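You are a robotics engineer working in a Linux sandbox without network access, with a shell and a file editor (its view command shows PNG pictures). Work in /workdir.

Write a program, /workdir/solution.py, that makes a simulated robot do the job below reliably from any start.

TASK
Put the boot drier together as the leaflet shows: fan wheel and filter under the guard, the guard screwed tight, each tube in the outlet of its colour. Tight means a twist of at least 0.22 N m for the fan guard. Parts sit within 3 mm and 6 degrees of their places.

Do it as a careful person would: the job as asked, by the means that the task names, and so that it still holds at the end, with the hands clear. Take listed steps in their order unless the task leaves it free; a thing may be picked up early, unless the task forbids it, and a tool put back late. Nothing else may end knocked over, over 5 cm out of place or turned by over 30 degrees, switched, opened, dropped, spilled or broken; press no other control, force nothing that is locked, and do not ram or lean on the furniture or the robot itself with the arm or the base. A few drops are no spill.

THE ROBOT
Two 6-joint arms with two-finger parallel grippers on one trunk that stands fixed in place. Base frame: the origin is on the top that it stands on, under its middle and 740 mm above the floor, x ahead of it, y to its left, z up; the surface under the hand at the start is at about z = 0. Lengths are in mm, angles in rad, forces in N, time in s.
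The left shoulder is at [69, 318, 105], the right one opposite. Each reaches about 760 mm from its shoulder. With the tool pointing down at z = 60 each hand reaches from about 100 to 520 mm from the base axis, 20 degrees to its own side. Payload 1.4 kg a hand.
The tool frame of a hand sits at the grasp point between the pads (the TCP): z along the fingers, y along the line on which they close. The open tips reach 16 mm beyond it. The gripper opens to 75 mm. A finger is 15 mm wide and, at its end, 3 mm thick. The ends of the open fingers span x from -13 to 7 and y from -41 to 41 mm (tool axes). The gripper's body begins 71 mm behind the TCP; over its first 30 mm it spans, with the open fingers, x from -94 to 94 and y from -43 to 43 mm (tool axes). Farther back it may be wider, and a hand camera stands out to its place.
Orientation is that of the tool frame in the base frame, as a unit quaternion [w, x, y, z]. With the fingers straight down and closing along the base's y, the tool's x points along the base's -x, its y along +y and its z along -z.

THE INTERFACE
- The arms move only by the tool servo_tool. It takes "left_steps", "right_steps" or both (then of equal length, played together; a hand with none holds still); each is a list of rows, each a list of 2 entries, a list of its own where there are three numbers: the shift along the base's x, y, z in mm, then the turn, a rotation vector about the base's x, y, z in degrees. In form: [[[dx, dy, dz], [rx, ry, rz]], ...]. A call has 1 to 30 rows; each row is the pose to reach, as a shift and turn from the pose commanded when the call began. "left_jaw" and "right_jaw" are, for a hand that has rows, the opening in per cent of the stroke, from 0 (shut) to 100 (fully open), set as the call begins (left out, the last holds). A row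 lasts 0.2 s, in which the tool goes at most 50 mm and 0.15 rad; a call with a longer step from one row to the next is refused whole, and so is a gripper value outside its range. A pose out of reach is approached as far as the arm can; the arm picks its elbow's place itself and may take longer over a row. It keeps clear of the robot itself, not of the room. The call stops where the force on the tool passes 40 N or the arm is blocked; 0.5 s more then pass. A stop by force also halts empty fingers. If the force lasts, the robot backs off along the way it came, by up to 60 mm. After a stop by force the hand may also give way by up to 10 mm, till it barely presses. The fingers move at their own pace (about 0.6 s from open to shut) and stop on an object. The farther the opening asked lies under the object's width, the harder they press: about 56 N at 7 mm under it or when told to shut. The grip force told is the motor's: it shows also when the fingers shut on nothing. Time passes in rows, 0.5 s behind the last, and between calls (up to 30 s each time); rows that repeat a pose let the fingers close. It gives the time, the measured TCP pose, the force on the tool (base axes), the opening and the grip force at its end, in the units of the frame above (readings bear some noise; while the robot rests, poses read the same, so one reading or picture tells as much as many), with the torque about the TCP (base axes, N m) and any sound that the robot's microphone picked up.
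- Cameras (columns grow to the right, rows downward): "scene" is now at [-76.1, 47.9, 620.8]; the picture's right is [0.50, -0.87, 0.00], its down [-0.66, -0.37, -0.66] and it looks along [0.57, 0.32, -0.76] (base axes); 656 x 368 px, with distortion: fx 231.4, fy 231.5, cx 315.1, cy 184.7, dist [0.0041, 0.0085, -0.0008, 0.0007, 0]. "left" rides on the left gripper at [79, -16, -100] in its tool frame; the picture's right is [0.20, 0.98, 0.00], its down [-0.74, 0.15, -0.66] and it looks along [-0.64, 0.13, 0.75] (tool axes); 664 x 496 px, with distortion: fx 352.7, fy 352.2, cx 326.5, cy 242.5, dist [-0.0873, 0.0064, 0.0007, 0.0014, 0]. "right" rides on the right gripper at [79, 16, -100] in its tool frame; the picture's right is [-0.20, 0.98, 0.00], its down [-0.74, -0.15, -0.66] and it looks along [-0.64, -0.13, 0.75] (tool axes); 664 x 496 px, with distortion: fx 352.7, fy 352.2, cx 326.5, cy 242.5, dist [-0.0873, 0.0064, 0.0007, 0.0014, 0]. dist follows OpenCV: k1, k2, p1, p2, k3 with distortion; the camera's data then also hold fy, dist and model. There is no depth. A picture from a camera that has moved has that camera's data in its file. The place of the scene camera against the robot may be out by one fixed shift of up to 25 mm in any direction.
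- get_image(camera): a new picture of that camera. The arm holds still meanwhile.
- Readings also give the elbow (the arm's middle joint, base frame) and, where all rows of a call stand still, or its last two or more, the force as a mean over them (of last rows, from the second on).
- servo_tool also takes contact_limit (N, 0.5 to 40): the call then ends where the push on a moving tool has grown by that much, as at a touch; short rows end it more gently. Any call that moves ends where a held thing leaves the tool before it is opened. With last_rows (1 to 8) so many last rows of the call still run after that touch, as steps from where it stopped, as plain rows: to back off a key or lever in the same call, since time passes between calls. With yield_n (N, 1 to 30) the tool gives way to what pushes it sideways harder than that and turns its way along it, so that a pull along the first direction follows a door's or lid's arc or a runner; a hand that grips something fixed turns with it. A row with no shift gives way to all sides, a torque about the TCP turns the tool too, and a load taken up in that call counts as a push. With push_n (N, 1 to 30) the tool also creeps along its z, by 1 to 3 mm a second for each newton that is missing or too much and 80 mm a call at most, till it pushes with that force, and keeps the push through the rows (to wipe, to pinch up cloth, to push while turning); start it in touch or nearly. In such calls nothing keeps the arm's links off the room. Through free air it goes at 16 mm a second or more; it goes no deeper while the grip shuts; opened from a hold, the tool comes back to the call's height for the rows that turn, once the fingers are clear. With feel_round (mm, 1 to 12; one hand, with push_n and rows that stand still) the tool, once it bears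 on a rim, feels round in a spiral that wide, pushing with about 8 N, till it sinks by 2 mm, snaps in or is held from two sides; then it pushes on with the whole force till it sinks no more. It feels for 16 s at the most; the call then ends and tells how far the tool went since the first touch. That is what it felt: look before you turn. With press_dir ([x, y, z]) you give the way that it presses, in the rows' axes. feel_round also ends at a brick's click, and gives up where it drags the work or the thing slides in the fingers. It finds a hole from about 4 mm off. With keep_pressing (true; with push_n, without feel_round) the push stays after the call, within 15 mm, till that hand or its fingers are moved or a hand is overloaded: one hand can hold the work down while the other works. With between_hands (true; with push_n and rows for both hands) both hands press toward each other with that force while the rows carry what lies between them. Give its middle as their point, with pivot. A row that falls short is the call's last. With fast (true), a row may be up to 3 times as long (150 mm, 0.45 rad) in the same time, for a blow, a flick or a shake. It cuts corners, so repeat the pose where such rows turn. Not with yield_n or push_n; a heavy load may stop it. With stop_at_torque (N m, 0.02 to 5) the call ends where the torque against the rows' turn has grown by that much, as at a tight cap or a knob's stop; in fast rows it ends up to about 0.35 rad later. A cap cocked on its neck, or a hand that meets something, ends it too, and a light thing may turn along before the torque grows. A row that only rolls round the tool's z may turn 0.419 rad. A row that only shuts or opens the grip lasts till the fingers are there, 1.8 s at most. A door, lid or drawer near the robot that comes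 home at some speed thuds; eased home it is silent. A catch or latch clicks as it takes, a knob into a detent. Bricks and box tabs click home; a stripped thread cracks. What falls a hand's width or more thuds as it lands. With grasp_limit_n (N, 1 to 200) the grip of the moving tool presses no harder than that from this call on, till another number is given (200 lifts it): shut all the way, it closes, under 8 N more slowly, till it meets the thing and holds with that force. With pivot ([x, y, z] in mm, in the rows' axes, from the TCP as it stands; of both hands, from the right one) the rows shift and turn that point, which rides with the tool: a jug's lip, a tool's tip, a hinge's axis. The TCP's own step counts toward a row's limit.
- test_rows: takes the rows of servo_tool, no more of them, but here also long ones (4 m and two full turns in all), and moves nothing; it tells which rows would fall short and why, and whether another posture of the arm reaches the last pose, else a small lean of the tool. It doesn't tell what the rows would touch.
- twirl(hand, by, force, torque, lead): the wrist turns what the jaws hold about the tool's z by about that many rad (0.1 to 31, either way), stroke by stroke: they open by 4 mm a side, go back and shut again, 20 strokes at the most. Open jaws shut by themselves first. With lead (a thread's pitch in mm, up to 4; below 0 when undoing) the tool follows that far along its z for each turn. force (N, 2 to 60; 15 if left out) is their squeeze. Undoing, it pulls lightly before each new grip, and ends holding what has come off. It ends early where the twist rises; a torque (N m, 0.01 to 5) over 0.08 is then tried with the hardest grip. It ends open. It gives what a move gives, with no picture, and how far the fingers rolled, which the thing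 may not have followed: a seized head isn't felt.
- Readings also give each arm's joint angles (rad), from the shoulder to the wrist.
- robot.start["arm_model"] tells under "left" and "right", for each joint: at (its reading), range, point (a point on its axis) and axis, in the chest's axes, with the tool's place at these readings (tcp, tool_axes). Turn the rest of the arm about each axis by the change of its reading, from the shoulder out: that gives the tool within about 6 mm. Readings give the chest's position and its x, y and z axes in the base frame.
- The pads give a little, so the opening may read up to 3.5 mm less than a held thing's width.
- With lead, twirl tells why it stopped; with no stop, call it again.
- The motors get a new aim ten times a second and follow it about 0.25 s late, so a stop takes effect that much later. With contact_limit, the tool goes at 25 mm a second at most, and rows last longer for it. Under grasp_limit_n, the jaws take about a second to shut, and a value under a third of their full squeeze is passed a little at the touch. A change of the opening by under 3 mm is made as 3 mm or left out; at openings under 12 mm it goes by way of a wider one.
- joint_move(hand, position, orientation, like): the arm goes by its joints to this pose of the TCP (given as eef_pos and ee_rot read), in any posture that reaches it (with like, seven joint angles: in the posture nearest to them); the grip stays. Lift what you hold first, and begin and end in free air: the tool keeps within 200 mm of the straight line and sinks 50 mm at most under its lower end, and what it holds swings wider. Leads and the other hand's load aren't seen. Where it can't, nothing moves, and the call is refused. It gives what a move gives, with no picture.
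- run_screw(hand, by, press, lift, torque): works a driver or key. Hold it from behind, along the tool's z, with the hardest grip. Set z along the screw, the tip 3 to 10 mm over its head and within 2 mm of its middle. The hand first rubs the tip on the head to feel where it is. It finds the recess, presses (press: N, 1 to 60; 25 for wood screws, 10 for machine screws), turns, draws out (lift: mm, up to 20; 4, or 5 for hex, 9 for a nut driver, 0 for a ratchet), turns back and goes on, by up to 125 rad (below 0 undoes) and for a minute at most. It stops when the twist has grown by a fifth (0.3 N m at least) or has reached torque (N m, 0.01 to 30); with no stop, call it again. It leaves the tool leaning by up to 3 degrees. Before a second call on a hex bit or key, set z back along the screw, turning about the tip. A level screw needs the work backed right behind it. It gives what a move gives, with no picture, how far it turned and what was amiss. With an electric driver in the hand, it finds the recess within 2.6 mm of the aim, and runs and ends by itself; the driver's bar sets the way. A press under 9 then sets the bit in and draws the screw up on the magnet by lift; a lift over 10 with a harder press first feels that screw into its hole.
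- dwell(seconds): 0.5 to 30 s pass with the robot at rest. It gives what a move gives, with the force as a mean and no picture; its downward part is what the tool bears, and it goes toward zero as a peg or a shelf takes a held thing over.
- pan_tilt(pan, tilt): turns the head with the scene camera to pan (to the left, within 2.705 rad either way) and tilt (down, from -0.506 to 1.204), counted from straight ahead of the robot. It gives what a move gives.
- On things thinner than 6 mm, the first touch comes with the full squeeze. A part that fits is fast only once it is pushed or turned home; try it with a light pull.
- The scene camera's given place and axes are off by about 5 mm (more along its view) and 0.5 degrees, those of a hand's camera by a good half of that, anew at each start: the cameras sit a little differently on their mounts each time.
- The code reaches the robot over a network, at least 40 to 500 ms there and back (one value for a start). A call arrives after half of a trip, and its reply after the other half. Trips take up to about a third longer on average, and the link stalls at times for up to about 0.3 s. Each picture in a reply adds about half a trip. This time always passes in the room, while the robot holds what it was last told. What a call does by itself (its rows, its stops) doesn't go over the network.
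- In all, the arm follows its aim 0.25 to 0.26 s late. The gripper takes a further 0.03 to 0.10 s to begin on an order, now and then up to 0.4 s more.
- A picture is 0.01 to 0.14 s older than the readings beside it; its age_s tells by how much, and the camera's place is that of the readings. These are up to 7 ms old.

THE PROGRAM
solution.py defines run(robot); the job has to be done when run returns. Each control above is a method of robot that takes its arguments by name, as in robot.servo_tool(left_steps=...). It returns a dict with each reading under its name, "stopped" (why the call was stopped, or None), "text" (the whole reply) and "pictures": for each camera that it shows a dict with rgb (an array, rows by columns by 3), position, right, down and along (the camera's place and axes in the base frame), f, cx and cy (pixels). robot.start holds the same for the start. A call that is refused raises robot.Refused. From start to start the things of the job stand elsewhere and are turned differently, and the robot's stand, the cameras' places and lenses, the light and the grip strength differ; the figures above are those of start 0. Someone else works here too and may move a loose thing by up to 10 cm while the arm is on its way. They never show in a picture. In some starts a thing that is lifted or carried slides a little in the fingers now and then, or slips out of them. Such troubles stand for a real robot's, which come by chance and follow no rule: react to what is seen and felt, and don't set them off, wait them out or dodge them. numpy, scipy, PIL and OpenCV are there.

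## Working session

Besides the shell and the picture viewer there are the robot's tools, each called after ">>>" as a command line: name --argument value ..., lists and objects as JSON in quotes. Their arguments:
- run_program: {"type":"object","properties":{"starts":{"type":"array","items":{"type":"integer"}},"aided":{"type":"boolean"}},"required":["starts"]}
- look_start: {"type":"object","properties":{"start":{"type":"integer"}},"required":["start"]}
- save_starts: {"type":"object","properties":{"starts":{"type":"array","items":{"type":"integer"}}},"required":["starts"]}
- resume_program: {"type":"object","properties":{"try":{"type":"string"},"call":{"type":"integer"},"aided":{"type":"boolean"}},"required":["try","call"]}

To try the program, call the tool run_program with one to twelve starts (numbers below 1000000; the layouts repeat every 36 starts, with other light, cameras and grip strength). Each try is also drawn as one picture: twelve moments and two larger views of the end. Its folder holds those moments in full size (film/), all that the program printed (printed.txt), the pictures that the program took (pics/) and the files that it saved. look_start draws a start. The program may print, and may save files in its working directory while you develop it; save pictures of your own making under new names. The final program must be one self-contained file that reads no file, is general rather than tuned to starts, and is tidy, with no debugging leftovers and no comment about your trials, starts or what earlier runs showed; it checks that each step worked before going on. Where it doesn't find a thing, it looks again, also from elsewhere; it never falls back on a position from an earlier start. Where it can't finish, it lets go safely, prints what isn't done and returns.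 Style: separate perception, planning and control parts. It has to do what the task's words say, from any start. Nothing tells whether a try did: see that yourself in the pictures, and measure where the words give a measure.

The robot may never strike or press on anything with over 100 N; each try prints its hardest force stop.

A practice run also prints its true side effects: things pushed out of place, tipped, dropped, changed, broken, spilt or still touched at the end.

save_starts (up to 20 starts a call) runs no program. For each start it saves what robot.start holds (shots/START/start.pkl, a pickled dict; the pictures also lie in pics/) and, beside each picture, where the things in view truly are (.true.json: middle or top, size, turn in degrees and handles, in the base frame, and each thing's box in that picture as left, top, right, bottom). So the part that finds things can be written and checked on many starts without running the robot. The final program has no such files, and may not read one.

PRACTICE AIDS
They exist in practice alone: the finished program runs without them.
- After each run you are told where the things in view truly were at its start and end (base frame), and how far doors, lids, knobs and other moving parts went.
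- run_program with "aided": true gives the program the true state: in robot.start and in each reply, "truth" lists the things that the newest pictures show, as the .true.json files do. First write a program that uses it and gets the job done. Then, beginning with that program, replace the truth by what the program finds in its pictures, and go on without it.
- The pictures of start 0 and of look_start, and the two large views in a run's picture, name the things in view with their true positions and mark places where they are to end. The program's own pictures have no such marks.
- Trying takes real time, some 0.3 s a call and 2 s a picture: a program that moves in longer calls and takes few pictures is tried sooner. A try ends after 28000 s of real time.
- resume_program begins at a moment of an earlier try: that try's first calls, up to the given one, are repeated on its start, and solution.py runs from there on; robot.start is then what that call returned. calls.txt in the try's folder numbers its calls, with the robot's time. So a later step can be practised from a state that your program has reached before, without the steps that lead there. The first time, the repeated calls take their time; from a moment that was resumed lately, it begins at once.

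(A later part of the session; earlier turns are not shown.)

```bash
cd /workdir && cat src/70_job.py dev/hook.py dev/replay.py dev/ed.py
```

```text
# ======================================================================================
# The job
# ======================================================================================


class Assembly:
    def __init__(self, robot):
        self.robot, start = robot, robot.start
        arms = {}
        for hand in HANDS:
            tool = pose(np.array(start["arm_model"][hand]["tool_axes"]).T, start[hand + "_eef_pos"])
            arms[hand] = ArmModel(hand, inverse(tool) @ View(start["pictures"][hand]).told)
        self.hands = {hand: Hand(robot, arms[hand]) for hand in HANDS}
        self.world = World(arms, {hand: self.hands[hand].q for hand in HANDS})
        self.hand = self.planner = None
        self.parts, self.seats = [], []

    # ---- looking

    def picture(self, camera):
        return self.robot.get_image(camera=camera)["pictures"][camera]

    def view(self):
        return self.world.hand_view(self.picture(self.hand.name), self.hand.name, self.hand.width)

    def look(self):
        """Takes a picture with the hand camera; returns the things that are where they should be."""
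        view = self.view()
        if self.world.load and not self.world.measure_load(view, self.hand.name):
            raise Mishap(f"the {self.world.load.thing.kind.name} is not in the fingers as it should be")
        return self.world.observe(view, self.hand.name)

    def go(self, q, width=None):
        route = None if q is None else self.planner.route(self.hand.q, q, max(width or 0, self.hand.width))
        if route is None:
            raise Mishap("the arm finds no free way")
        self.hand.follow(route, width)

    def get_bearings(self):
        world = self.world
        world.survey(world.scene_view(self.robot.start["pictures"]["scene"]))
        name = min(HANDS, key=lambda hand: length(world.base.foot - arm_foot(hand)))
        self.hand, self.planner = self.hands[name], Planner(world, name)
        arm, views = self.hand.arm, []
        high = self.hand.q - [0, 0.25, 0.1, 0, 0, 0]
        self.hand.follow([self.hand.q, high], 75.0)
        for along, distance, swing, tilt in ((0, 290, 0, 15), (-60, 260, 35, 15), (60, 260, -35, 15),
                                             (0, 230, 0, 35), (90, 190, 25, 5), (-90, 190, -25, 5)):
            point = apply(world.base.frame, (along, -20, DECK))
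            self.go(self.planner.viewpoint(point, distance, swing * DEG, tilt * DEG))
            picture = self.picture(name)
            views.append(View(picture))
            if len(views) in (1, 3):
                arm.mount = find_camera_mount(views, arm.told_mount, self.hand.width)
            world.observe(world.hand_view(picture, name, self.hand.width), name)
            if world.unfound():
                world.survey(world.scene_view(self.picture("scene")))
        self.parts = [thing for thing in world.things if thing.kind.grips]

    def find(self, part):
        """Looks for a part that is not where it was, first there and then round about."""
        world, last = self.world, part.middle * [1, 1, 0]
        world.forget(part)
        spots = [last] + [last + 170 * way for way in compass(np.arange(6) * np.pi / 3)]
        for spot in spots:
            q = self.planner.viewpoint(spot, 270, tilt=5 * DEG)
            if q is None:
                continue
            self.go(q, 75.0)
            for _, frame in world.sightings(self.view(), part, 600)[:1]:
                self.go(self.planner.viewpoint(Thing(part.kind, frame).middle, 190, tilt=5 * DEG))
                if world.seek(self.view(), part):
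                    return
        raise Mishap(f"the {part.kind.name} is nowhere to be seen")

    # ---- handling

    def fetch(self, seat):
        """Takes up a part for the seat."""
        world = self.world
        parts = [part for part in self.parts
                 if part.kind is seat.kind and all(part is not other.part for other in self.seats)]
        for part in parts:
            if part in world.things and part not in world.seen_closely:
                self.go(self.planner.viewpoint(part.middle, 220), 75.0)
                self.look()
            if part not in world.things or part not in world.seen_closely:
                self.find(part)
        grasps = [grasp for grasp in (self.planner.grasp(part, seat) for part in parts) if grasp]
        if not grasps:
            raise Mishap(f"the hand cannot get at the {seat.kind.name}")
        grasp = min(grasps, key=lambda grasp: grasp.cost)
        note("==", seat.kind.name, "cost", grasp.cost, "tilt", 180 - lean(grasp.in_part) / DEG, "h", grasp.in_part[2, 3])  # DEV
        self.pick(grasp)

    def pick(self, grasp):
        part, hand, world = grasp.part, self.hand, self.world
        self.go(self.planner.posture(backed_off(grasp.tool, 40)), opening_for(grasp.width))
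        world.jolt(part, 1.5)
        if part not in self.look():
            world.seen_closely.discard(part)
            raise Mishap(f"the {part.kind.name} is not where it was")
        hand.slide(backed_off(grasp.tool, 28))
        hand.slide(grasp.tool, contact_limit=20)
        self.look()
        hand.settle(grasp.tool, (1.0, 1.2, 1.3))
        hand.shut(40)
        if abs(hand.width - grasp.width + 1.5) > 4:
            world.seen_closely.discard(part)
            raise Mishap(f"the fingers missed the {part.kind.name}")
        world.load, lift = Load(part, squared_up(inverse(hand.tool) @ part.frame), grasp.width), free_lift(part)
        world.forget(part)
        hand.slide(shifted(hand.tool, UP * lift), pace=6)
        self.look()

    def depth(self, seat):
        """Where the load's foot is, from its home."""
        return seat.offset(apply(self.hand.tool, self.world.load.foot))

    def line_up(self, seat):
        """Brings the load over its seat; returns how it is to go in."""
        hand, load = self.hand, self.world.load
        entry = self.planner.entry(seat, load)
        if entry is None:
            raise Mishap(f"the hand cannot bring the {seat.kind.name} to its place")
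        self.go(self.planner.posture(entry.above(entry.HOVER)))
        for _ in range(3):
            before = entry.above(4)
            if seat.host not in self.look():
                raise Mishap(f"the {seat.host.kind.name} is not where it was")
            hand.settle(entry.above(4), (2.0, 1.0, 2.0) if entry.cant else (0.7, 0.7, 1.5), load.foot)
            if length(difference(entry.above(4), before)[:3]) < 2.5:
                break
        note("  entry", entry.cant / DEG, entry.way @ hand.tool[:3, :3], self.depth(seat))  # DEV
        return entry

    def insert(self, seat):
        hand, foot = self.hand, self.world.load.foot
        entry = self.line_up(seat)
        caught = seat.mouth - seat.home - 2.2
        hand.bear(entry.sweep(), foot)
        note("  swept", self.depth(seat), caught)  # DEV
        if self.depth(seat)[2] > caught:
            hand.stir(5)
            note("  stirred", self.depth(seat))  # DEV
        if self.depth(seat)[2] > caught:
            raise Mishap(f"the {seat.kind.name} stays on the rim")
        for force in (7, 14):
            hand.bear(entry.press(seat.home + self.depth(seat)[2], force), foot)
            note("  pressed", self.depth(seat))  # DEV
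            if self.depth(seat)[2] < 2.5:
                return
        raise Mishap(f"the {seat.kind.name} does not go all the way in")

    def screw(self, seat):
        """Turns the guard, stroke by stroke, till it is tight."""
        hand, load = self.hand, self.world.load
        axis = pose(at=apply(hand.tool, load.foot))
        hold = inverse(axis) @ load.tool_for(axis[:3, 3], UP, hand.tool[:3, :3])
        last, first = self.planner.turning_range(axis, hold)
        angle = turned_by = 0.0

        def rows(angles, force):
            sunk = shifted(axis, -UP * min(turned_by * THREAD_LEAD, 6.0))
            return [(sunk @ pose(rot_z(a)) @ hold, -force * UP) for a in angles]

        note("  range", last, first)  # DEV
        for _ in range(60):
            if angle < last + 0.15:
                hand.bear(rows([angle], 0), load.foot)
                hand.open(75.0)
                hand.bear(rows(np.linspace(angle, first, 30), 0), load.foot)
                hand.shut(200)
                angle = first
            before = hand.tool
            stopped = hand.bear(rows(np.arange(angle, last, -0.07)[:hand.MOST_ROWS], 2.5), load.foot, stop_at_torque=0.25)
            twists = []
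            for more in (0.065, 0.07, 0.075) if stopped or hand.twist > 0.3 else ():
                at = angle + difference(hand.tool, before)[5]
                hand.bear(rows([at - more], 0), load.foot)
                twists.append(hand.twist)
            step = difference(hand.tool, before)[5]
            angle, turned_by = angle + step, turned_by - step
            note("  stroke", angle, turned_by, twists)  # DEV
            if twists and np.median(twists) > 0.45:
                hand.steer(hand.read, 6)
                return
            if turned_by > 30:
                break
        raise Mishap("the fan guard does not get tight")

    def release(self, seat):
        hand, world, load = self.hand, self.world, self.world.load
        part = load.thing
        part.frame, part.carrier = hand.tool @ load.in_tool, seat.host
        hand.open(load.width + (5 if part.kind is WHEEL else 14))
        world.load, seat.part = None, part
        world.jolt(seat.host, 1.5)
        world.enter_on(part, [1, 1, 1.5, 2 * DEG, 2 * DEG, 0])
        hand.slide(shifted(hand.tool, 20 * UP) if part.kind is WHEEL else backed_off(hand.tool, 30), pace=8)
        self.go(self.planner.viewpoint(part.middle, 185, 0, 5 * DEG, 12), 75.0)
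        seen = self.look()
        note("  placed", part in seen, seat.offset(part.foot), lean(part.frame) / DEG)  # DEV

    def recover(self):
        hand, world = self.hand, self.world
        if world.load and hand.width < world.load.width - 9:
            world.load.thing.frame, world.load = hand.tool @ world.load.in_tool, None
        hand.steer(hand.read, 8)
        if not world.load:
            hand.open(hand.width + 10)
        hand.slide(shifted(hand.tool, 25 * UP), 6)
        world.jolt(world.base, 3.0)

    def fill(self, seat):
        self.seats.append(seat)
        for _ in range(5):
            try:
                if not self.world.load:
                    self.fetch(seat)
                self.insert(seat)
                if seat.kind is GUARD:
                    self.screw(seat)
                self.release(seat)
                return seat.part
            except Mishap:
                self.recover()
        raise Mishap("gave up")

    def run(self):
        self.get_bearings()
        base = self.world.base
        self.fill(Seat(WHEEL, base, WELL_AT, WELL_TOP, SHAFT_TOP, DECK, 0))
        self.fill(Seat(FILTER, base, WELL_AT, WELL_TOP, WELL_TOP, WELL_TOP - 4, 3 * DEG))
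        self.fill(Seat(GUARD, base, WELL_AT, WELL_TOP + 8, WELL_TOP + 8, 67.3, -3 * DEG))
        for at in SOCKETS_AT:
            self.fill(Seat(POT, base, at, SOCKET_TOP, SOCKET_TOP, DECK, 8 * DEG))
        tubes = [self.fill(Seat(kind, base, at, OUTLET_TOP, OUTLET_TOP, DECK, 8 * DEG))
                 for kind, places in ((GLOVE_TUBE, GLOVE_OUTLETS_AT), (BOOT_TUBE, BOOT_OUTLETS_AT)) for at in places]
        for tube in tubes:
            top = tube.kind.height
            self.fill(Seat(GLOVE_NOZZLE if tube.kind is GLOVE_TUBE else BOOT_NOZZLE, tube, (0, 0),
                           top, top, top - 16, 8 * DEG, top / 30))


def run(robot):
    Assembly(robot).run()


# ---------------------------------------------------------------- development hook
import pickle as _pickle, traceback as _tb, time as _time
np.set_printoptions(suppress=True, linewidth=200, precision=1)
_NOTES = []
def note(*a):
    _NOTES.append(" ".join(f"{x:.2f}" if isinstance(x, float) else str(x) for x in a))
def _short(t): return "".join(w[:2] for w in t.kind.name.split())
class _Rec:
    def __init__(s, robot): s._r = robot; s.start = robot.start; s.Refused = robot.Refused; s.log = [("start", {}, s._strip(robot.start))]
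    def _strip(s, r):
        r = dict(r); r["pictures"] = {c: {k: v for k, v in p.items() if k != "rgb"} for c, p in (r.get("pictures") or {}).items()}; return r
    def __getattr__(s, name):
        def call(**kw):
            try: r = getattr(s._r, name)(**kw)
            except s.Refused as e:
                s.log.append((name, kw, {"refused": str(e)})); note(len(s.log) - 1, name, "REFUSED", e); raise
            s.log.append((name, kw, s._strip(r))); n = len(s.log) - 1
            if name == "get_image": note(n, "pic", kw["camera"]); return r
            if name == "test_rows": return r
            h = kw.get("hand") or ("left" if "left_steps" in kw else "right")
            rows = kw.get(h + "_steps")
            known = ("t:", "stops so far", "chest", "head pan", "left joints allow", "right joints allow") + tuple(a + b for a in ("left_", "right_") for b in ("eef", "ee_", "contact", "mean f", "torque", "width", "grip_f", "joint", "elbow"))
            extra = " / ".join(l for l in r["text"].split("\n") if l.strip() and not l.startswith(known))
            note(n, name[:5], f"{len(rows)}r {np.array(rows[-1][0])}" if rows else "", {k: (round(v, 2) if isinstance(v, float) else v) for k, v in kw.items() if k not in (h + "_steps", "hand", "press_dir")} or "",
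                 "t", r.get("t"), "p", r.get(h + "_eef_pos"), "F", r.get(h + "_contact_force"), "Tz", (r.get(h + "_torque") or [0, 0, 0])[2], "w", r.get(h + "_width"), "g", r.get(h + "_grip_force"), extra[:400])
            return r
        return call
_observe, _measure, _survey = World.observe, World.measure_load, World.survey
_SHOTS = []
def _o(s, view, hand, *a, **k):
    seen = _observe(s, view, hand, *a, **k); f = view.fit
    note("    cam", f.steps[0, :3], f.steps[0, 3:] / DEG, " ".join(f"{_short(t)}:{min(f.quality.get(t, np.zeros(2)) / f.GOOD):.1f}" + (f"{f.steps[1 + i, :3]}" if length(f.steps[1 + i, :3]) > 1.5 else "") for i, t in enumerate(f.things)))
    if _KEEP:
        held = s.load.thing.pieces(s.arms[hand].tool(s.postures[hand]) @ s.load.in_tool) if s.load else []
        _SHOTS.append((len(_REC.log) - 1, view, [p for t in s.things for p in t.pieces()] + held))
    return seen
def _m(s, view, hand, *a, **k):
    before = s.load.in_tool; ok = _measure(s, view, hand, *a, **k); d = difference(s.load.in_tool, before)
    note("    held", ok, d[:3], d[3:] / DEG); return ok
def _s(s, view):
    _survey(s, view); note("    unfound", [k.name for k in s.unfound()])
World.observe, World.measure_load, World.survey = _o, _m, _s
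_init = Mishap.__init__
def _mi(s, *a): _init(s, *a); note("!! MISHAP", *a)
Mishap.__init__ = _mi
_run, _KEEP, _REC = run, False, None
def run(robot):
    global _REC
    _REC = _Rec(robot); t0 = _time.process_time()
    try: _run(_REC)
    except Exception: note(_tb.format_exc()); print(_tb.format_exc()[-200:])
    finally:
        note("cpu", _time.process_time() - t0)
        print("calls", len(_REC.log), "mishaps", [n[10:70] for n in _NOTES if n.startswith("!!")][:12])
        if not _KEEP:
            _pickle.dump(_REC.log, open("log.pkl", "wb")); open("notes.txt", "w").write("\n".join(_NOTES) + "\n")
"""replay.py RUN [calls to draw...]: re-runs a try's program (or, with 'new', the current one) on its recorded replies."""
import sys,glob,pickle,cv2,numpy as np
d=glob.glob(f'/workdir/runs/{sys.argv[1]}*')[0];args=sys.argv[2:]
src=open('/workdir/solution.py' if 'new' in args else d+'/solution.py').read()
want=[int(a) for a in args if a.isdigit()]
exec(compile(src,'solution.py','exec'));_KEEP=True
LOG=pickle.load(open(d+'/log.pkl','rb'))
PICS={c:sorted(glob.glob(f'{d}/pics/*_{c}.png'),key=lambda f:int(f.split('/')[-1].split('_')[0])) for c in('left','right','scene')}
class Over(BaseException): pass
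class Fake:
    class Refused(Exception): pass
    def __init__(s): s.n=0;s.start=s.fill(0)
    def fill(s,n):
        r=dict(LOG[n][2])
        if 'refused' in r: raise s.Refused(r['refused'])
        r['pictures']={c:dict(p,rgb=cv2.imread(PICS[c].pop(0))[...,::-1].copy()) for c,p in r['pictures'].items()};return r
    def __getattr__(s,name):
        def call(**kw):
            s.n+=1
            _SHOTS[:]=[x for x in _SHOTS if x[0] in want]
            if s.n>=len(LOG) or (want and s.n>max(want)): raise Over
            if LOG[s.n][0]!=name: print('diverged at',s.n,name,LOG[s.n][0]);raise Over
            return s.fill(s.n)
        return call
_ai=Assembly.__init__
def _a(s,r):
    global A;A=s;_ai(s,r)
Assembly.__init__=_a
try: run(Fake())
except Over: pass
if 'notes' in args: print('\n'.join(n[:250] for n in _NOTES[-14:]))
ims=[]
for n,v,pcs in _SHOTS:
    if n in want:
        k=1.25;im=cv2.resize((255*(v.rgb/255.)**.65).astype(np.uint8),None,fx=k,fy=k,interpolation=cv2.INTER_CUBIC)
        for u in (Outline(v,v.frame,pcs,pcs).pixels+.5)*k-.5: cv2.circle(im,tuple(np.round(u*8).astype(int).tolist()),5,(255,0,255),-1,cv2.LINE_AA,3)
        im=im[::-1,::-1][100:,60:-60].copy();cv2.putText(im,str(n),(5,25),0,.8,(0,255,0),2);ims.append(im)
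if ims:
    c=min(len(ims),2 if len(ims)<5 else 3)
    while len(ims)%c: ims.append(ims[0]*0)
    cv2.imwrite('/workdir/pics/a.png',np.vstack([np.hstack(ims[i:i+c]) for i in range(0,len(ims),c)])[...,::-1])
if 'zoom' in args:
    ims=[]
    for n,v,pcs in _SHOTS:
        if n in want:
            c=v.project(apply(v.frame@inverse(A.hand.arm.mount),(0,0,20)));S=640;k=S/190;M=np.array([[k,0,S/2-k*c[0]],[0,k,S/2-k*c[1]]])
            im=cv2.warpAffine((255*(v.rgb/255.)**.65).astype(np.uint8),M,(S,S),flags=cv2.INTER_CUBIC)
            for u in Outline(v,v.frame,pcs,pcs).pixels@M[:,:2].T+M[:,2]: cv2.circle(im,tuple(np.round(u*8).astype(int).tolist()),9,(0,255,255),-1,cv2.LINE_AA,3)
            im=im[::-1,::-1].copy();cv2.putText(im,str(n),(5,25),0,.8,(0,255,0),2);ims.append(im)
    c=min(3,len(ims))
    while len(ims)%c: ims.append(ims[0]*0)
    cv2.imwrite('/workdir/pics/a.png',np.vstack([np.hstack(ims[i:i+c]) for i in range(0,len(ims),c)])[...,::-1])
def sub(f,a,b,n=1):
    f='/workdir/'+f
    s=open(f).read(); assert a in s,(f,a); open(f,'w').write(s.replace(a,b,n))
def between(f,a,b,new):
    f='/workdir/'+f
    s=open(f).read();i=s.index(a);j=s.index(b,i) if b else len(s);open(f,'w').write(s[:i]+new+s[j:])
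```

```bash
cd /workdir && for s in 0 4; do echo "#### $s"; grep -E "^(==|  [a-z]|!!|cpu|    unfound)" runs/018_start$s/notes.txt | cut -c1-150; done
```

```text
#### 0
    unfound []
== fan wheel cost 0.50 tilt 20.00 h 26.84
  entry 0.00 [-0.9 -0.   0.3] [-0.   0.5 29.4]
  swept [-0.4 -0.3  8.3] 14.80
  pressed [-0.7  0.1  0.9]
  placed True [-0.2  0.3 -0.6] 0.67
== air filter cost 1.38 tilt 5.00 h 20.96
  entry 3.00 [-0.  -1.  -0.1] [-3.8 -3.5  6.6]
  swept [ 0.2 -0.5  1.4] 1.80
  pressed [-0.6 -0.8  1.8]
  placed True [ 0.3 -0.   1. ] 0.18
== fan guard cost 1.52 tilt 0.00 h 18.50
  entry -3.00 [-1.   0.   0.1] [ 2.2 -3.8 14.9]
  swept [-2.2  1.6  4.9] 8.50
  pressed [-2.8  0.9  1.5]
  range -1.95 2.09
  stroke -0.73 0.73 [0.09, 0.05, 0.05]
  stroke -1.91 1.91 []
  stroke 1.73 2.28 [0.06, 0.08, 0.01]
  stroke -0.28 4.28 []
  stroke -1.86 5.87 []
  stroke 1.37 6.60 [0.06, 0.11, 0.11]
  stroke -0.50 8.46 [0.08, 0.03, 0.1]
  stroke -1.88 9.85 []
  stroke 1.43 10.51 [0.09, -0.05, 0.03]
  stroke -0.57 12.51 []
  stroke -1.71 13.66 [0.29, 0.38, 0.4]
  stroke -1.71 13.65 [0.41, 0.55, 0.45]
  stroke -1.72 13.66 [0.43, 0.43, 0.52]
  stroke -1.73 13.68 [0.45, 0.47, 0.54]
  placed True [-7.4 -6.6 -7.5] 2.17
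== charcoal pot cost 0.89 tilt 20.00 h 27.64
!! MISHAP the blower base is not where it was
!! MISHAP the blower base is not where it was
!! MISHAP the blower base is not where it was
!! MISHAP the blower base is not where it was
!! MISHAP the blower base is not where it was
!! MISHAP gave up
cpu 18.26
#### 4
    unfound ['nozzle holder']
    unfound ['nozzle holder']
    unfound ['nozzle holder']
    unfound ['nozzle holder']
    unfound ['nozzle holder']
    unfound ['nozzle holder']
    unfound ['nozzle holder']
== fan wheel cost 0.50 tilt 20.00 h 26.84
  entry 0.00 [-0.9 -0.   0.3] [-0.4 -0.7 29.5]
  swept [-1.7 -0.4  8.5] 14.80
  pressed [-0.4 -0.5  0.9]
  placed True [ 0.2 -0.1  0. ] 0.78
== air filter cost 1.40 tilt 5.00 h 20.96
  entry 3.00 [-1.  0.  0.] [-0.7 -4.7  6.9]
  swept [-0.5  0.2  0.8] 1.80
  pressed [-0.7  0.4  1.2]
  placed True [-0.1  0.4  0.6] 0.32
== fan guard cost 1.54 tilt 0.00 h 18.50
  entry -3.00 [-1.   0.   0.1] [-1.3 -4.8 13. ]
  swept [-0.   0.3  4.4] 8.50
  pressed [-0.1  0.1  4.5]
  pressed [-0.4  0.1  3.9]
!! MISHAP the fan guard does not go all the way in
  entry -3.00 [-1.   0.   0.1] [-1.6 -5.  13.4]
  swept [-0.1  1.1  4.3] 8.50
  pressed [-0.   1.4  3.8]
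  pressed [-0.3  1.5  3.3]
!! MISHAP the fan guard does not go all the way in
  entry -3.00 [-1.  -0.   0.1] [-2.6 -4.6 13.4]
  swept [-0.2  0.7  3.6] 8.50
  pressed [-0.1  0.7  3.6]
  pressed [-0.3  0.2  0.6]
  range -1.95 1.95
  stroke -0.97 0.97 [0.08, 0.07, 0.06]
  stroke -1.21 1.21 [0.08, 0.11, 0.07]
  stroke -1.45 1.45 [0.08, 0.1, 0.08]
  stroke -1.92 1.92 []
  stroke 1.12 2.75 [0.11, 0.04, 0.07]
  stroke -0.89 4.76 []
  stroke -1.91 5.79 []
  stroke -0.06 7.80 []
  stroke -1.93 9.67 []
  stroke 1.63 10.00 [0.06, 0.04, 0.09]
  stroke -0.38 12.00 []
  stroke -1.73 13.35 [0.43, 0.39, 0.55]
  stroke -1.76 13.38 [0.38, 0.45, 0.44]
  stroke -1.75 13.38 [0.36, 0.44, 0.44]
  stroke -1.76 13.38 [0.39, 0.46, 0.52]
  placed True [-7.7 -0.2 -6.5] 1.49
== charcoal pot cost 0.92 tilt 20.00 h 27.64
!! MISHAP the blower base is not where it was
!! MISHAP the blower base is not where it was
!! MISHAP the blower base is not where it was
!! MISHAP the blower base is not where it was
!! MISHAP the blower base is not where it was
!! MISHAP gave up
cpu 22.82
```

```bash
cd /workdir && awk '/range -1/{f=1} f{print} /placed True \[-7/{exit}' runs/018_start0/notes.txt | cut -c1-260 | tail -52
```

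```text
82 servo 30r [ 3.7 -2.   0.1]  t 164.20 p [438.6, 234.2, 83.2] F [-4.6, -0.1, -1.3] Tz -0.04 w 74.90 g 0.00 
83 servo 1r [0. 0. 0.] {'grasp_limit_n': 200, 'left_jaw': 0.0} t 165.90 p [434.7, 232.5, 82.9] F [-0.8, 0.8, 0.3] Tz 0.00 w 58.30 g 55.90 
84 servo 30r [-6.4 -1.3 -7.3] {'stop_at_torque': 0.25} t 168.70 p [433.8, 231.8, 81.3] F [0.2, 0.6, 0.5] Tz 0.00 w 58.30 g 55.00 stopped in row 11 (left hand): the torque grew by the amount asked; the commanded pose is now the measured one
85 servo 1r [2.9 0.2 3.9]  t 169.70 p [433.8, 232.4, 81.4] F [-5.0, -0.3, -0.2] Tz 0.06 w 58.30 g 55.00 
86 servo 1r [-0.2 -0.1 -0.1]  t 170.70 p [433.8, 232.7, 81.3] F [-6.8, 0.0, -0.1] Tz 0.11 w 58.30 g 55.10 
87 servo 1r [-0.2 -0.1 -0.1]  t 171.70 p [433.4, 231.2, 81.3] F [5.7, -0.4, 0.9] Tz 0.11 w 58.00 g 55.00 
  stroke 1.37 6.60 [0.06, 0.11, 0.11]
88 servo 30r [-5.4  0.9 -6.4] {'stop_at_torque': 0.25} t 178.80 p [429.9, 231.9, 79.5] F [-0.6, 0.3, 0.1] Tz 0.00 w 58.00 g 54.30 stopped in row 27 (left hand): the torque grew by the amount asked; the commanded pose is now the measured one
89 servo 1r [2.  0.8 4.7]  t 179.70 p [430.1, 232.3, 79.6] F [-7.3, -1.3, 1.1] Tz 0.08 w 58.00 g 53.60 
90 servo 1r [-0.   0.1  0. ]  t 180.60 p [430.4, 231.8, 80.0] F [3.8, -1.8, 0.0] Tz 0.03 w 58.00 g 53.70 
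91 servo 1r [-0.   0.1  0. ]  t 181.60 p [430.3, 232.4, 79.7] F [-2.1, -2.3, 0.1] Tz 0.10 w 58.00 g 53.90 
  stroke -0.50 8.46 [0.08, 0.03, 0.1]
92 servo 21r [-0.   2.  -5.3] {'stop_at_torque': 0.25} t 186.60 p [431.9, 234.6, 80.3] F [1.0, 1.2, 0.9] Tz 0.12 w 58.00 g 53.30 
  stroke -1.88 9.85 []
93 servo 1r [2.7 0.3 5.8]  t 187.70 p [431.8, 234.1, 80.5] F [-1.1, 1.5, 0.1] Tz -0.02 w 58.00 g 54.00 
94 servo 1r [0. 0. 0.] {'left_jaw': 100.0} t 189.10 p [431.9, 234.1, 80.7] F [0.7, 0.1, -0.1] Tz -0.03 w 74.90 g 0.00 
95 servo 30r [ 3.6 -2.   0.1]  t 195.90 p [439.0, 234.1, 82.8] F [-2.8, 0.2, -2.0] Tz -0.04 w 74.90 g 0.00 
96 servo 1r [0. 0. 0.] {'grasp_limit_n': 200, 'left_jaw': 0.0} t 197.60 p [434.9, 232.4, 82.2] F [-0.4, 0.3, -0.1] Tz -0.06 w 57.20 g 55.30 
97 servo 30r [-6.4 -1.3 -7.3] {'stop_at_torque': 0.25} t 200.20 p [433.9, 231.3, 81.2] F [0.2, -0.5, -0.7] Tz -0.05 w 57.20 g 55.00 stopped in row 10 (left hand): the torque grew by the amount asked; the commanded pose is now the measured one
98 servo 1r [2.9 0.8 2.8]  t 201.20 p [433.7, 232.3, 80.7] F [-6.7, -0.7, 0.4] Tz 0.09 w 57.20 g 55.10 
99 servo 1r [-0.2 -0.1 -0.1]  t 202.10 p [433.6, 232.1, 80.7] F [-2.5, 0.0, 0.6] Tz -0.05 w 57.20 g 54.90 
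100 servo 1r [-0.2 -0.1 -0.1]  t 203.10 p [433.7, 231.4, 81.0] F [3.1, -1.0, -0.1] Tz 0.03 w 57.20 g 54.60 
  stroke 1.43 10.51 [0.09, -0.05, 0.03]
101 servo 30r [-5.6  0.7 -6.4] {'stop_at_torque': 0.25} t 210.60 p [430.3, 232.5, 79.1] F [-0.3, -1.7, 0.7] Tz 0.07 w 56.90 g 52.00 
  stroke -0.57 12.51 []
102 servo 20r [1.  2.3 0.2] {'stop_at_torque': 0.25} t 215.40 p [432.1, 242.3, 80.3] F [-0.1, 0.1, 1.1] Tz 1.22 w 57.20 g 55.40 
103 servo 1r [2.4 0.2 6.1]  t 216.30 p [432.0, 242.1, 80.5] F [-6.8, 5.7, 0.0] Tz 0.29 w 57.20 g 55.20 
104 servo 1r [-0. -0. -0.]  t 217.30 p [432.2, 242.1, 80.7] F [-2.2, 3.0, -0.4] Tz 0.38 w 57.20 g 55.10 
105 servo 1r [0. 0. 0.]  t 218.20 p [432.2, 242.1, 80.6] F [-1.7, 4.1, -0.4] Tz 0.40 w 57.20 g 55.50 
  stroke -1.71 13.66 [0.29, 0.38, 0.4]
106 servo 4r [-2.4 -0.2 -6.4] {'stop_at_torque': 0.25} t 219.40 p [432.8, 242.5, 81.0] F [-0.8, 0.4, -1.0] Tz -0.08 w 57.20 g 54.70 stopped in row 3 (left hand): the torque grew by the amount asked; the commanded pose is now the measured one
107 servo 1r [ 1.4 -7.5  2.3]  t 220.40 p [432.8, 241.6, 81.1] F [4.7, 1.5, 0.2] Tz 0.41 w 57.20 g 53.60 
108 servo 1r [0. 0. 0.]  t 221.40 p [432.8, 241.8, 80.9] F [2.1, 2.4, -0.4] Tz 0.55 w 57.20 g 54.30 
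109 servo 1r [0. 0. 0.]  t 222.30 p [432.8, 241.8, 80.8] F [0.1, 2.7, 0.6] Tz 0.45 w 57.20 g 54.60 
  stroke -1.71 13.65 [0.41, 0.55, 0.45]
110 servo 4r [-2.4 -0.2 -6.1] {'stop_at_torque': 0.25} t 224.30 p [432.5, 242.2, 80.2] F [1.5, -2.0, 2.6] Tz 1.72 w 57.20 g 54.10 
111 servo 1r [2.4 0.2 6.1]  t 225.20 p [432.7, 242.3, 80.6] F [-1.6, 4.1, 0.0] Tz 0.43 w 57.20 g 53.70 
112 servo 1r [0. 0. 0.]  t 226.20 p [432.5, 242.2, 80.4] F [-4.6, 3.0, 0.3] Tz 0.43 w 57.20 g 54.40 
113 servo 1r [0. 0. 0.]  t 227.10 p [432.5, 242.1, 80.5] F [-2.4, 3.7, -0.4] Tz 0.52 w 57.20 g 54.10 
  stroke -1.72 13.66 [0.43, 0.43, 0.52]
114 servo 4r [-2.4 -0.2 -6.1] {'stop_at_torque': 0.25} t 229.10 p [432.4, 242.1, 80.2] F [2.8, -1.5, 2.6] Tz 1.73 w 57.20 g 54.20 
115 servo 1r [2.4 0.2 6.1]  t 230.10 p [432.7, 242.0, 80.7] F [1.0, 0.6, 0.4] Tz 0.45 w 57.20 g 54.20 
116 servo 1r [0. 0. 0.]  t 231.10 p [432.5, 242.0, 80.5] F [-2.5, 2.9, -0.1] Tz 0.47 w 57.20 g 54.20 
117 servo 1r [0. 0. 0.]  t 232.00 p [432.5, 242.1, 80.5] F [-1.2, 3.1, -0.2] Tz 0.54 w 57.20 g 53.80 
  stroke -1.73 13.68 [0.45, 0.47, 0.54]
118 servo 4r [-1.9  7.  -2.9]  t 233.60 p [432.5, 243.2, 80.6] F [-0.3, 2.9, 0.7] Tz -0.07 w 56.90 g 53.90 
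119 servo 1r [0. 0. 0.] {'left_jaw': 98.67} t 234.70 p [432.5, 243.3, 80.7] F [1.9, 0.6, 0.9] Tz 0.02 w 74.20 g 0.00 
120 servo 4r [ 0.3  1.4 30.2]  t 236.20 p [432.4, 242.6, 108.7] F [-1.4, 0.3, -1.7] Tz 0.01 w 74.20 g 0.00 
121 servo 17r [-15.6  -7.5  21.9] {'left_jaw': 100.0} t 240.50 p [416.7, 232.7, 130.6] F [1.3, -0.2, 0.1] Tz -0.03 w 74.20 g 0.10 
122 pic left
    cam [ 0.4  0.  -0. ] [-0.1  0.  -0.1] blba:0.2 gltu:1.5 fagu:1.3[-0.9  1.4 -2. ]
  placed True [-7.4 -6.6 -7.5] 2.17
```

```bash
cd /workdir && for s in 13 18 22 27; do echo "#### $s"; grep -E "^(==|  [a-z]|!!|cpu|    unfound)" runs/018_start$s/notes.txt | cut -c1-110 | grep -v "stroke.*\[\]" | uniq | head -75; done
```

```text
#### 13
    unfound []
== fan wheel cost 0.51 tilt 20.00 h 26.84
  entry 0.00 [-0.9  0.   0.3] [ 0.3  0.9 29.6]
  swept [ 0.7 -1.4  7.9] 14.80
  pressed [ 0.4 -1.4  0.6]
  placed True [-0.3 -0.3  0.6] 0.81
== air filter cost 1.41 tilt 10.00 h 20.83
  entry 3.00 [-1.  -0.   0.1] [ 1.  -3.4  9.6]
  swept [-0.7 -0.8  1. ] 1.80
  pressed [-1.1 -1.1  1.7]
  placed True [-0.4  0.2  0.9] 0.31
== fan guard cost 1.52 tilt 0.00 h 18.50
  entry -3.00 [-1.   0.   0.1] [ 2.9 -4.5 15.6]
  swept [-0.1  1.1  4.7] 8.50
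  pressed [-0.8  1.7  2. ]
  range -1.95 1.95
  stroke -0.32 0.32 [0.04, 0.06, 0.06]
  stroke -1.00 1.00 [0.07, 0.1, 0.06]
  stroke -1.15 1.15 [0.12, 0.13, 0.07]
  stroke 1.58 6.15 [0.1, 0.04, 0.1]
  stroke 1.35 6.38 [0.05, 0.08, 0.05]
  stroke 1.12 6.61 [0.04, 0.06, 0.08]
  stroke -0.93 8.66 [0.11, 0.07, 0.13]
  stroke -1.23 8.96 [0.14, 0.11, 0.2]
  stroke 1.66 9.94 [0.05, 0.08, 0.01]
  stroke -1.68 13.28 [0.39, 0.48, 0.74]
  placed False [-4.2 -2.3 -5.7] 1.57
== charcoal pot cost 0.93 tilt 20.00 h 27.64
  entry 8.00 [-1.  -0.   0.2] [ 2.6 -3.3 13.6]
  swept [ 0.1 -1.1  1.5] 7.20
  pressed [-0.  -0.9  1.7]
  placed False [-0.  -0.9  1.7] 0.26
== charcoal pot cost 0.94 tilt 20.00 h 27.64
  entry 8.00 [-1.  -0.   0.2] [ 2.5 -5.5 14.1]
  swept [-0.8 -1.7  2.2] 7.20
  pressed [-0.2 -1.1  2.2]
  placed True [-0.1 -0.2  1.1] 0.55
== glove tube cost 0.57 tilt 50.00 h 52.57
!! MISHAP the blower base is not where it was
!! MISHAP gave up
cpu 20.49
#### 18
    unfound ['tube board', 'fan wheel', 'charcoal pot']
    unfound ['tube board', 'charcoal pot']
== fan wheel cost 0.49 tilt 20.00 h 26.84
  entry 0.00 [-0.9 -0.   0.3] [-0.2 -0.1 29.6]
  swept [ 0.7 -1.8 17. ] 14.80
  stirred [-0.2 -0.2  5.9]
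  pressed [-0.6  0.   1.3]
  placed True [-0.4  0.  -0.6] 0.58
== air filter cost 1.54 tilt 20.00 h 20.31
  entry 3.00 [ 0.9 -0.  -0.4] [-2.2  3.4  7.3]
  swept [-1.2  0.5  3.1] 1.80
  stirred [-0.3  0.4  3.1]
!! MISHAP the air filter stays on the rim
  entry 3.00 [ 0.9  0.  -0.4] [-2.2  3.6 10. ]
  swept [0.1 0.7 2.8] 1.80
  stirred [-1.1 -0.4  2.9]
!! MISHAP the air filter stays on the rim
  entry 3.00 [ 0.9 -0.  -0.4] [-2.2  3.4  7.5]
  swept [ 0.7 -0.8  2.4] 1.80
  stirred [ 0.9 -0.9  2.3]
!! MISHAP the air filter stays on the rim
  entry 3.00 [ 0.9  0.  -0.4] [-1.8  3.3  8.1]
  swept [ 1.5 -0.5  2.8] 1.80
  stirred [ 0.9 -0.9  2.9]
!! MISHAP the air filter stays on the rim
  entry 3.00 [ 0.9 -0.  -0.4] [-2.6  3.6  7.5]
  swept [ 0.9 -1.2  2.7] 1.80
  stirred [ 0.6 -1.4  2.7]
!! MISHAP the air filter stays on the rim
!! MISHAP gave up
cpu 10.43
#### 22
    unfound []
== fan wheel cost 0.51 tilt 20.00 h 26.84
  entry 0.00 [-0.9 -0.   0.3] [-0.6 -0.3 30.4]
  swept [ 0.3 -1.5  8.2] 14.80
  pressed [ 0.4 -1.   1.6]
  placed True [ 0.  -0.4  0. ] 0.46
== air filter cost 1.58 tilt 20.00 h 20.31
!! MISHAP the air filter is not where it was
== air filter cost 1.38 tilt 15.00 h 20.61
  entry 3.00 [-1.  -0.   0.2] [ 1.6 -4.1  9. ]
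  swept [ 0.5 -2.3  1.3] 1.80
  pressed [ 0.6 -2.   1.5]
  placed True [ 0.4 -1.1  0.9] 0.23
== fan guard cost 1.71 tilt 0.00 h 18.50
  entry -3.00 [-1. -0.  0.] [ 1.9 -3.5 14.9]
  swept [-0.8  1.4  2.9] 8.50
  pressed [-0.9  1.6  2.8]
  pressed [-1.4  0.6  0.7]
  range -1.95 2.09
  stroke -0.49 0.49 [0.05, 0.09, 0.08]
  stroke 1.68 2.28 [0.12, 0.05, 0.11]
  stroke 1.26 6.72 [0.07, 0.11, 0.06]
  stroke 0.98 7.00 [0.06, 0.08, 0.05]
  stroke 0.90 11.08 [0.08, 0.01, 0.0]
  stroke -0.72 12.70 [0.19, 0.36, 0.39]
  stroke -1.82 13.80 [0.62, 0.65, 0.81]
  placed False [20.5  5.6 -4. ] 5.26
== charcoal pot cost 0.90 tilt 20.00 h 27.64
  entry 8.00 [-1.  -0.   0.2] [ 3.1 -2.7 12.7]
  swept [ 0.6 -0.5  4.7] 7.20
  pressed [-0.7 -1.5  4.6]
  pressed [ 0.3 -0.4  4.7]
!! MISHAP the charcoal pot does not go all the way in
  entry 8.00 [-1.  -0.   0.2] [ 3.8 -2.2 13.9]
  swept [ 0.5 -0.5  4.9] 7.20
  pressed [ 0.2 -0.5  5.1]
  pressed [-0.  -0.6  5.1]
!! MISHAP the charcoal pot does not go all the way in
  entry 8.00 [-1.  -0.   0.2] [ 3.4 -2.8 13.3]
  swept [0.5 0.  5.1] 7.20
  pressed [ 0.1 -0.3  5.3]
  pressed [0.2 0.1 5.3]
!! MISHAP the charcoal pot does not go all the way in
  entry 8.00 [-1.  -0.   0.2] [ 3.  -2.3 15.3]
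  swept [ 0.4 -0.2  5. ] 7.20
  pressed [-0.4 -0.8  5. ]
  pressed [-0.3 -0.6  5.4]
!! MISHAP the charcoal pot does not go all the way in
  entry 8.00 [-1.   0.   0.2] [ 3.8 -2.7 13.7]
  swept [0.8 0.  5.2] 7.20
  pressed [ 0.7 -0.   5. ]
!! MISHAP the charcoal pot does not go all the way in
!! MISHAP gave up
cpu 20.35
#### 27
    unfound []
== fan wheel cost 0.77 tilt 15.00 h 27.13
  entry 0.00 [-1.   0.   0.3] [ 0.2 -0.1 28.8]
  swept [ 0.3 -1.4 10.2] 14.80
  pressed [ 0.3 -1.4  1.3]
  placed True [ 0.5 -0.6  0.6] 0.86
== air filter cost 1.44 tilt 20.00 h 20.31
  entry 3.00 [-1.  -0.   0.3] [-3.  -4.6  7.4]
  swept [ 0.6 -0.4  2.1] 1.80
  stirred [ 0.4 -0.4  2. ]
!! MISHAP the air filter stays on the rim
  entry 3.00 [-0.  1. -0.] [ 3.6 -1.4  9.2]
  swept [-0.1 -1.4  1.6] 1.80
  pressed [ 0.  -1.3  1.9]
  placed True [-0.6 -0.3  0.9] 0.17
== fan guard cost 1.48 tilt 0.00 h 18.50
  entry -3.00 [-1.  -0.   0.1] [-3.3 -4.2 15.2]
  swept [0.2 1.1 4.1] 8.50
  pressed [0.5 1.1 3.9]
  pressed [0.7 0.5 3.3]
!! MISHAP the fan guard does not go all the way in
  entry -3.00 [-1. -0.  0.] [-3.  -4.8 15.2]
  swept [-0.1  0.9  4.7] 8.50
  pressed [0.  0.7 4.6]
  pressed [0.3 0.8 3.2]
!! MISHAP the fan guard does not go all the way in
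  entry -3.00 [-1.  -0.   0.1] [-3.  -3.5 13.5]
  swept [ 0.2 -0.1  4. ] 8.50
  pressed [0.2 0.1 1. ]
  range -1.95 1.95
  stroke -0.88 0.88 [0.04, 0.09, 0.06]
  stroke 1.29 2.57 [0.11, 0.02, 0.07]
  stroke 1.22 6.48 [0.09, 0.03, 0.08]
  stroke 0.97 6.72 [0.07, 0.12, 0.08]
  stroke -0.75 8.45 [0.1, 0.09, 0.11]
  stroke -1.14 8.84 [0.09, 0.05, 0.08]
  stroke -2.04 9.74 [0.05, 0.1, 0.07]
  stroke 1.23 10.47 [0.09, 0.08, 0.11]
  stroke -1.69 13.38 [0.19, 0.26, 0.22]
  stroke -1.69 13.38 [0.2, 0.44, 0.37]
  stroke -1.69 13.38 [0.17, 0.2, 0.36]
  stroke -1.69 13.38 [0.2, 0.34, 0.4]
  stroke -1.69 13.38 [0.13, 0.3, 0.33]
  stroke -1.69 13.38 [0.24, 0.32, 0.37]
  stroke -1.69 13.38 [0.22, 0.31, 0.33]
  stroke -1.69 13.38 [0.29, 0.29, 0.36]
  stroke -1.73 13.42 [0.26, 0.32, 0.33]
  stroke -1.73 13.42 [0.08, 0.27, 0.39]
  stroke -1.73 13.42 [0.26, 0.26, 0.35]
  stroke -1.73 13.42 [0.17, 0.3, 0.4]
  stroke -1.73 13.42 [0.3, 0.31, 0.4]
  stroke -1.73 13.42 [0.31, 0.29, 0.34]
  stroke -1.73 13.42 [0.33, 0.27, 0.4]
  stroke -1.73 13.42 [0.22, 0.31, 0.38]
  stroke -1.73 13.42 [0.14, 0.27, 0.38]
  stroke -1.73 13.42 [0.19, 0.32, 0.4]
  stroke -1.73 13.42 [0.23, 0.32, 0.38]
  stroke -1.73 13.43 [0.15, 0.3, 0.37]
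  stroke -1.73 13.43 [0.11, 0.27, 0.35]
  stroke -1.73 13.43 [0.33, 0.28, 0.38]
  stroke -1.73 13.43 [0.22, 0.29, 0.38]
  stroke -1.73 13.43 [0.41, 0.23, 0.41]
  stroke -1.73 13.43 [0.34, 0.34, 0.39]
  stroke -1.73 13.43 [0.18, 0.29, 0.4]
  stroke -1.74 13.43 [0.22, 0.29, 0.38]
  stroke -1.73 13.43 [0.21, 0.3, 0.39]
  stroke -1.74 13.43 [0.22, 0.29, 0.38]
  stroke -1.73 13.43 [0.39, 0.31, 0.33]
  stroke -1.73 13.43 [0.18, 0.27, 0.4]
  stroke -1.73 13.43 [0.34, 0.36, 0.34]
  stroke -1.74 13.43 [0.21, 0.29, 0.39]
  stroke -1.74 13.43 [0.21, 0.28, 0.43]
  stroke -1.74 13.43 [0.2, 0.32, 0.37]
  stroke -1.74 13.43 [0.24, 0.27, 0.41]
  stroke -1.74 13.43 [0.22, 0.31, 0.38]
```

```bash
cd /workdir && ls runs/018_start27 runs/018_start27/film | head -40; cat runs/018_start27/printed.txt | head; ls runs/
```

```text
runs/018_start27:
calls.txt
film
film.png
log.pkl
notes.txt
pics
printed.txt
solution.py

runs/018_start27/film:
00_0s.png
01_27s.png
02_52s.png
03_75s.png
04_97s.png
05_124s.png
06_147s.png
07_191s.png
08_248s.png
09_311s.png
10_385s.png
11_455s.png
 67.3, -3 * DEG))
    ~~~~~~~~~^^^^^^^^^^^^^^^^^^^^^^^^^^^^^^^^^^^^^^^^^^^^^^^^^^^^^^^^^^^^^^^^^^^^^^^^
  File "solution.py", line 1906, in fill
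    raise Mishap("gave up")
<run_path>.Mishap: gave up

calls 338 mishaps ['the air filter stays on the rim', 'the fan guard does not go all the way in', 'the fan guard does not go all the way in', 'the fan guard does not get tight', 'the blower base is not where it was', 'the blower base is not where it was', 'gave up']
002_start1
004_start4
005_start4
006_start21
007_start0
008_start0
009_start0
009_start1
010_start0
011_start0
012_start0
013_start0
014_start0
015_start0
016_start0
017_start0
018_start0
018_start13
018_start18
018_start22
018_start27
018_start4
```

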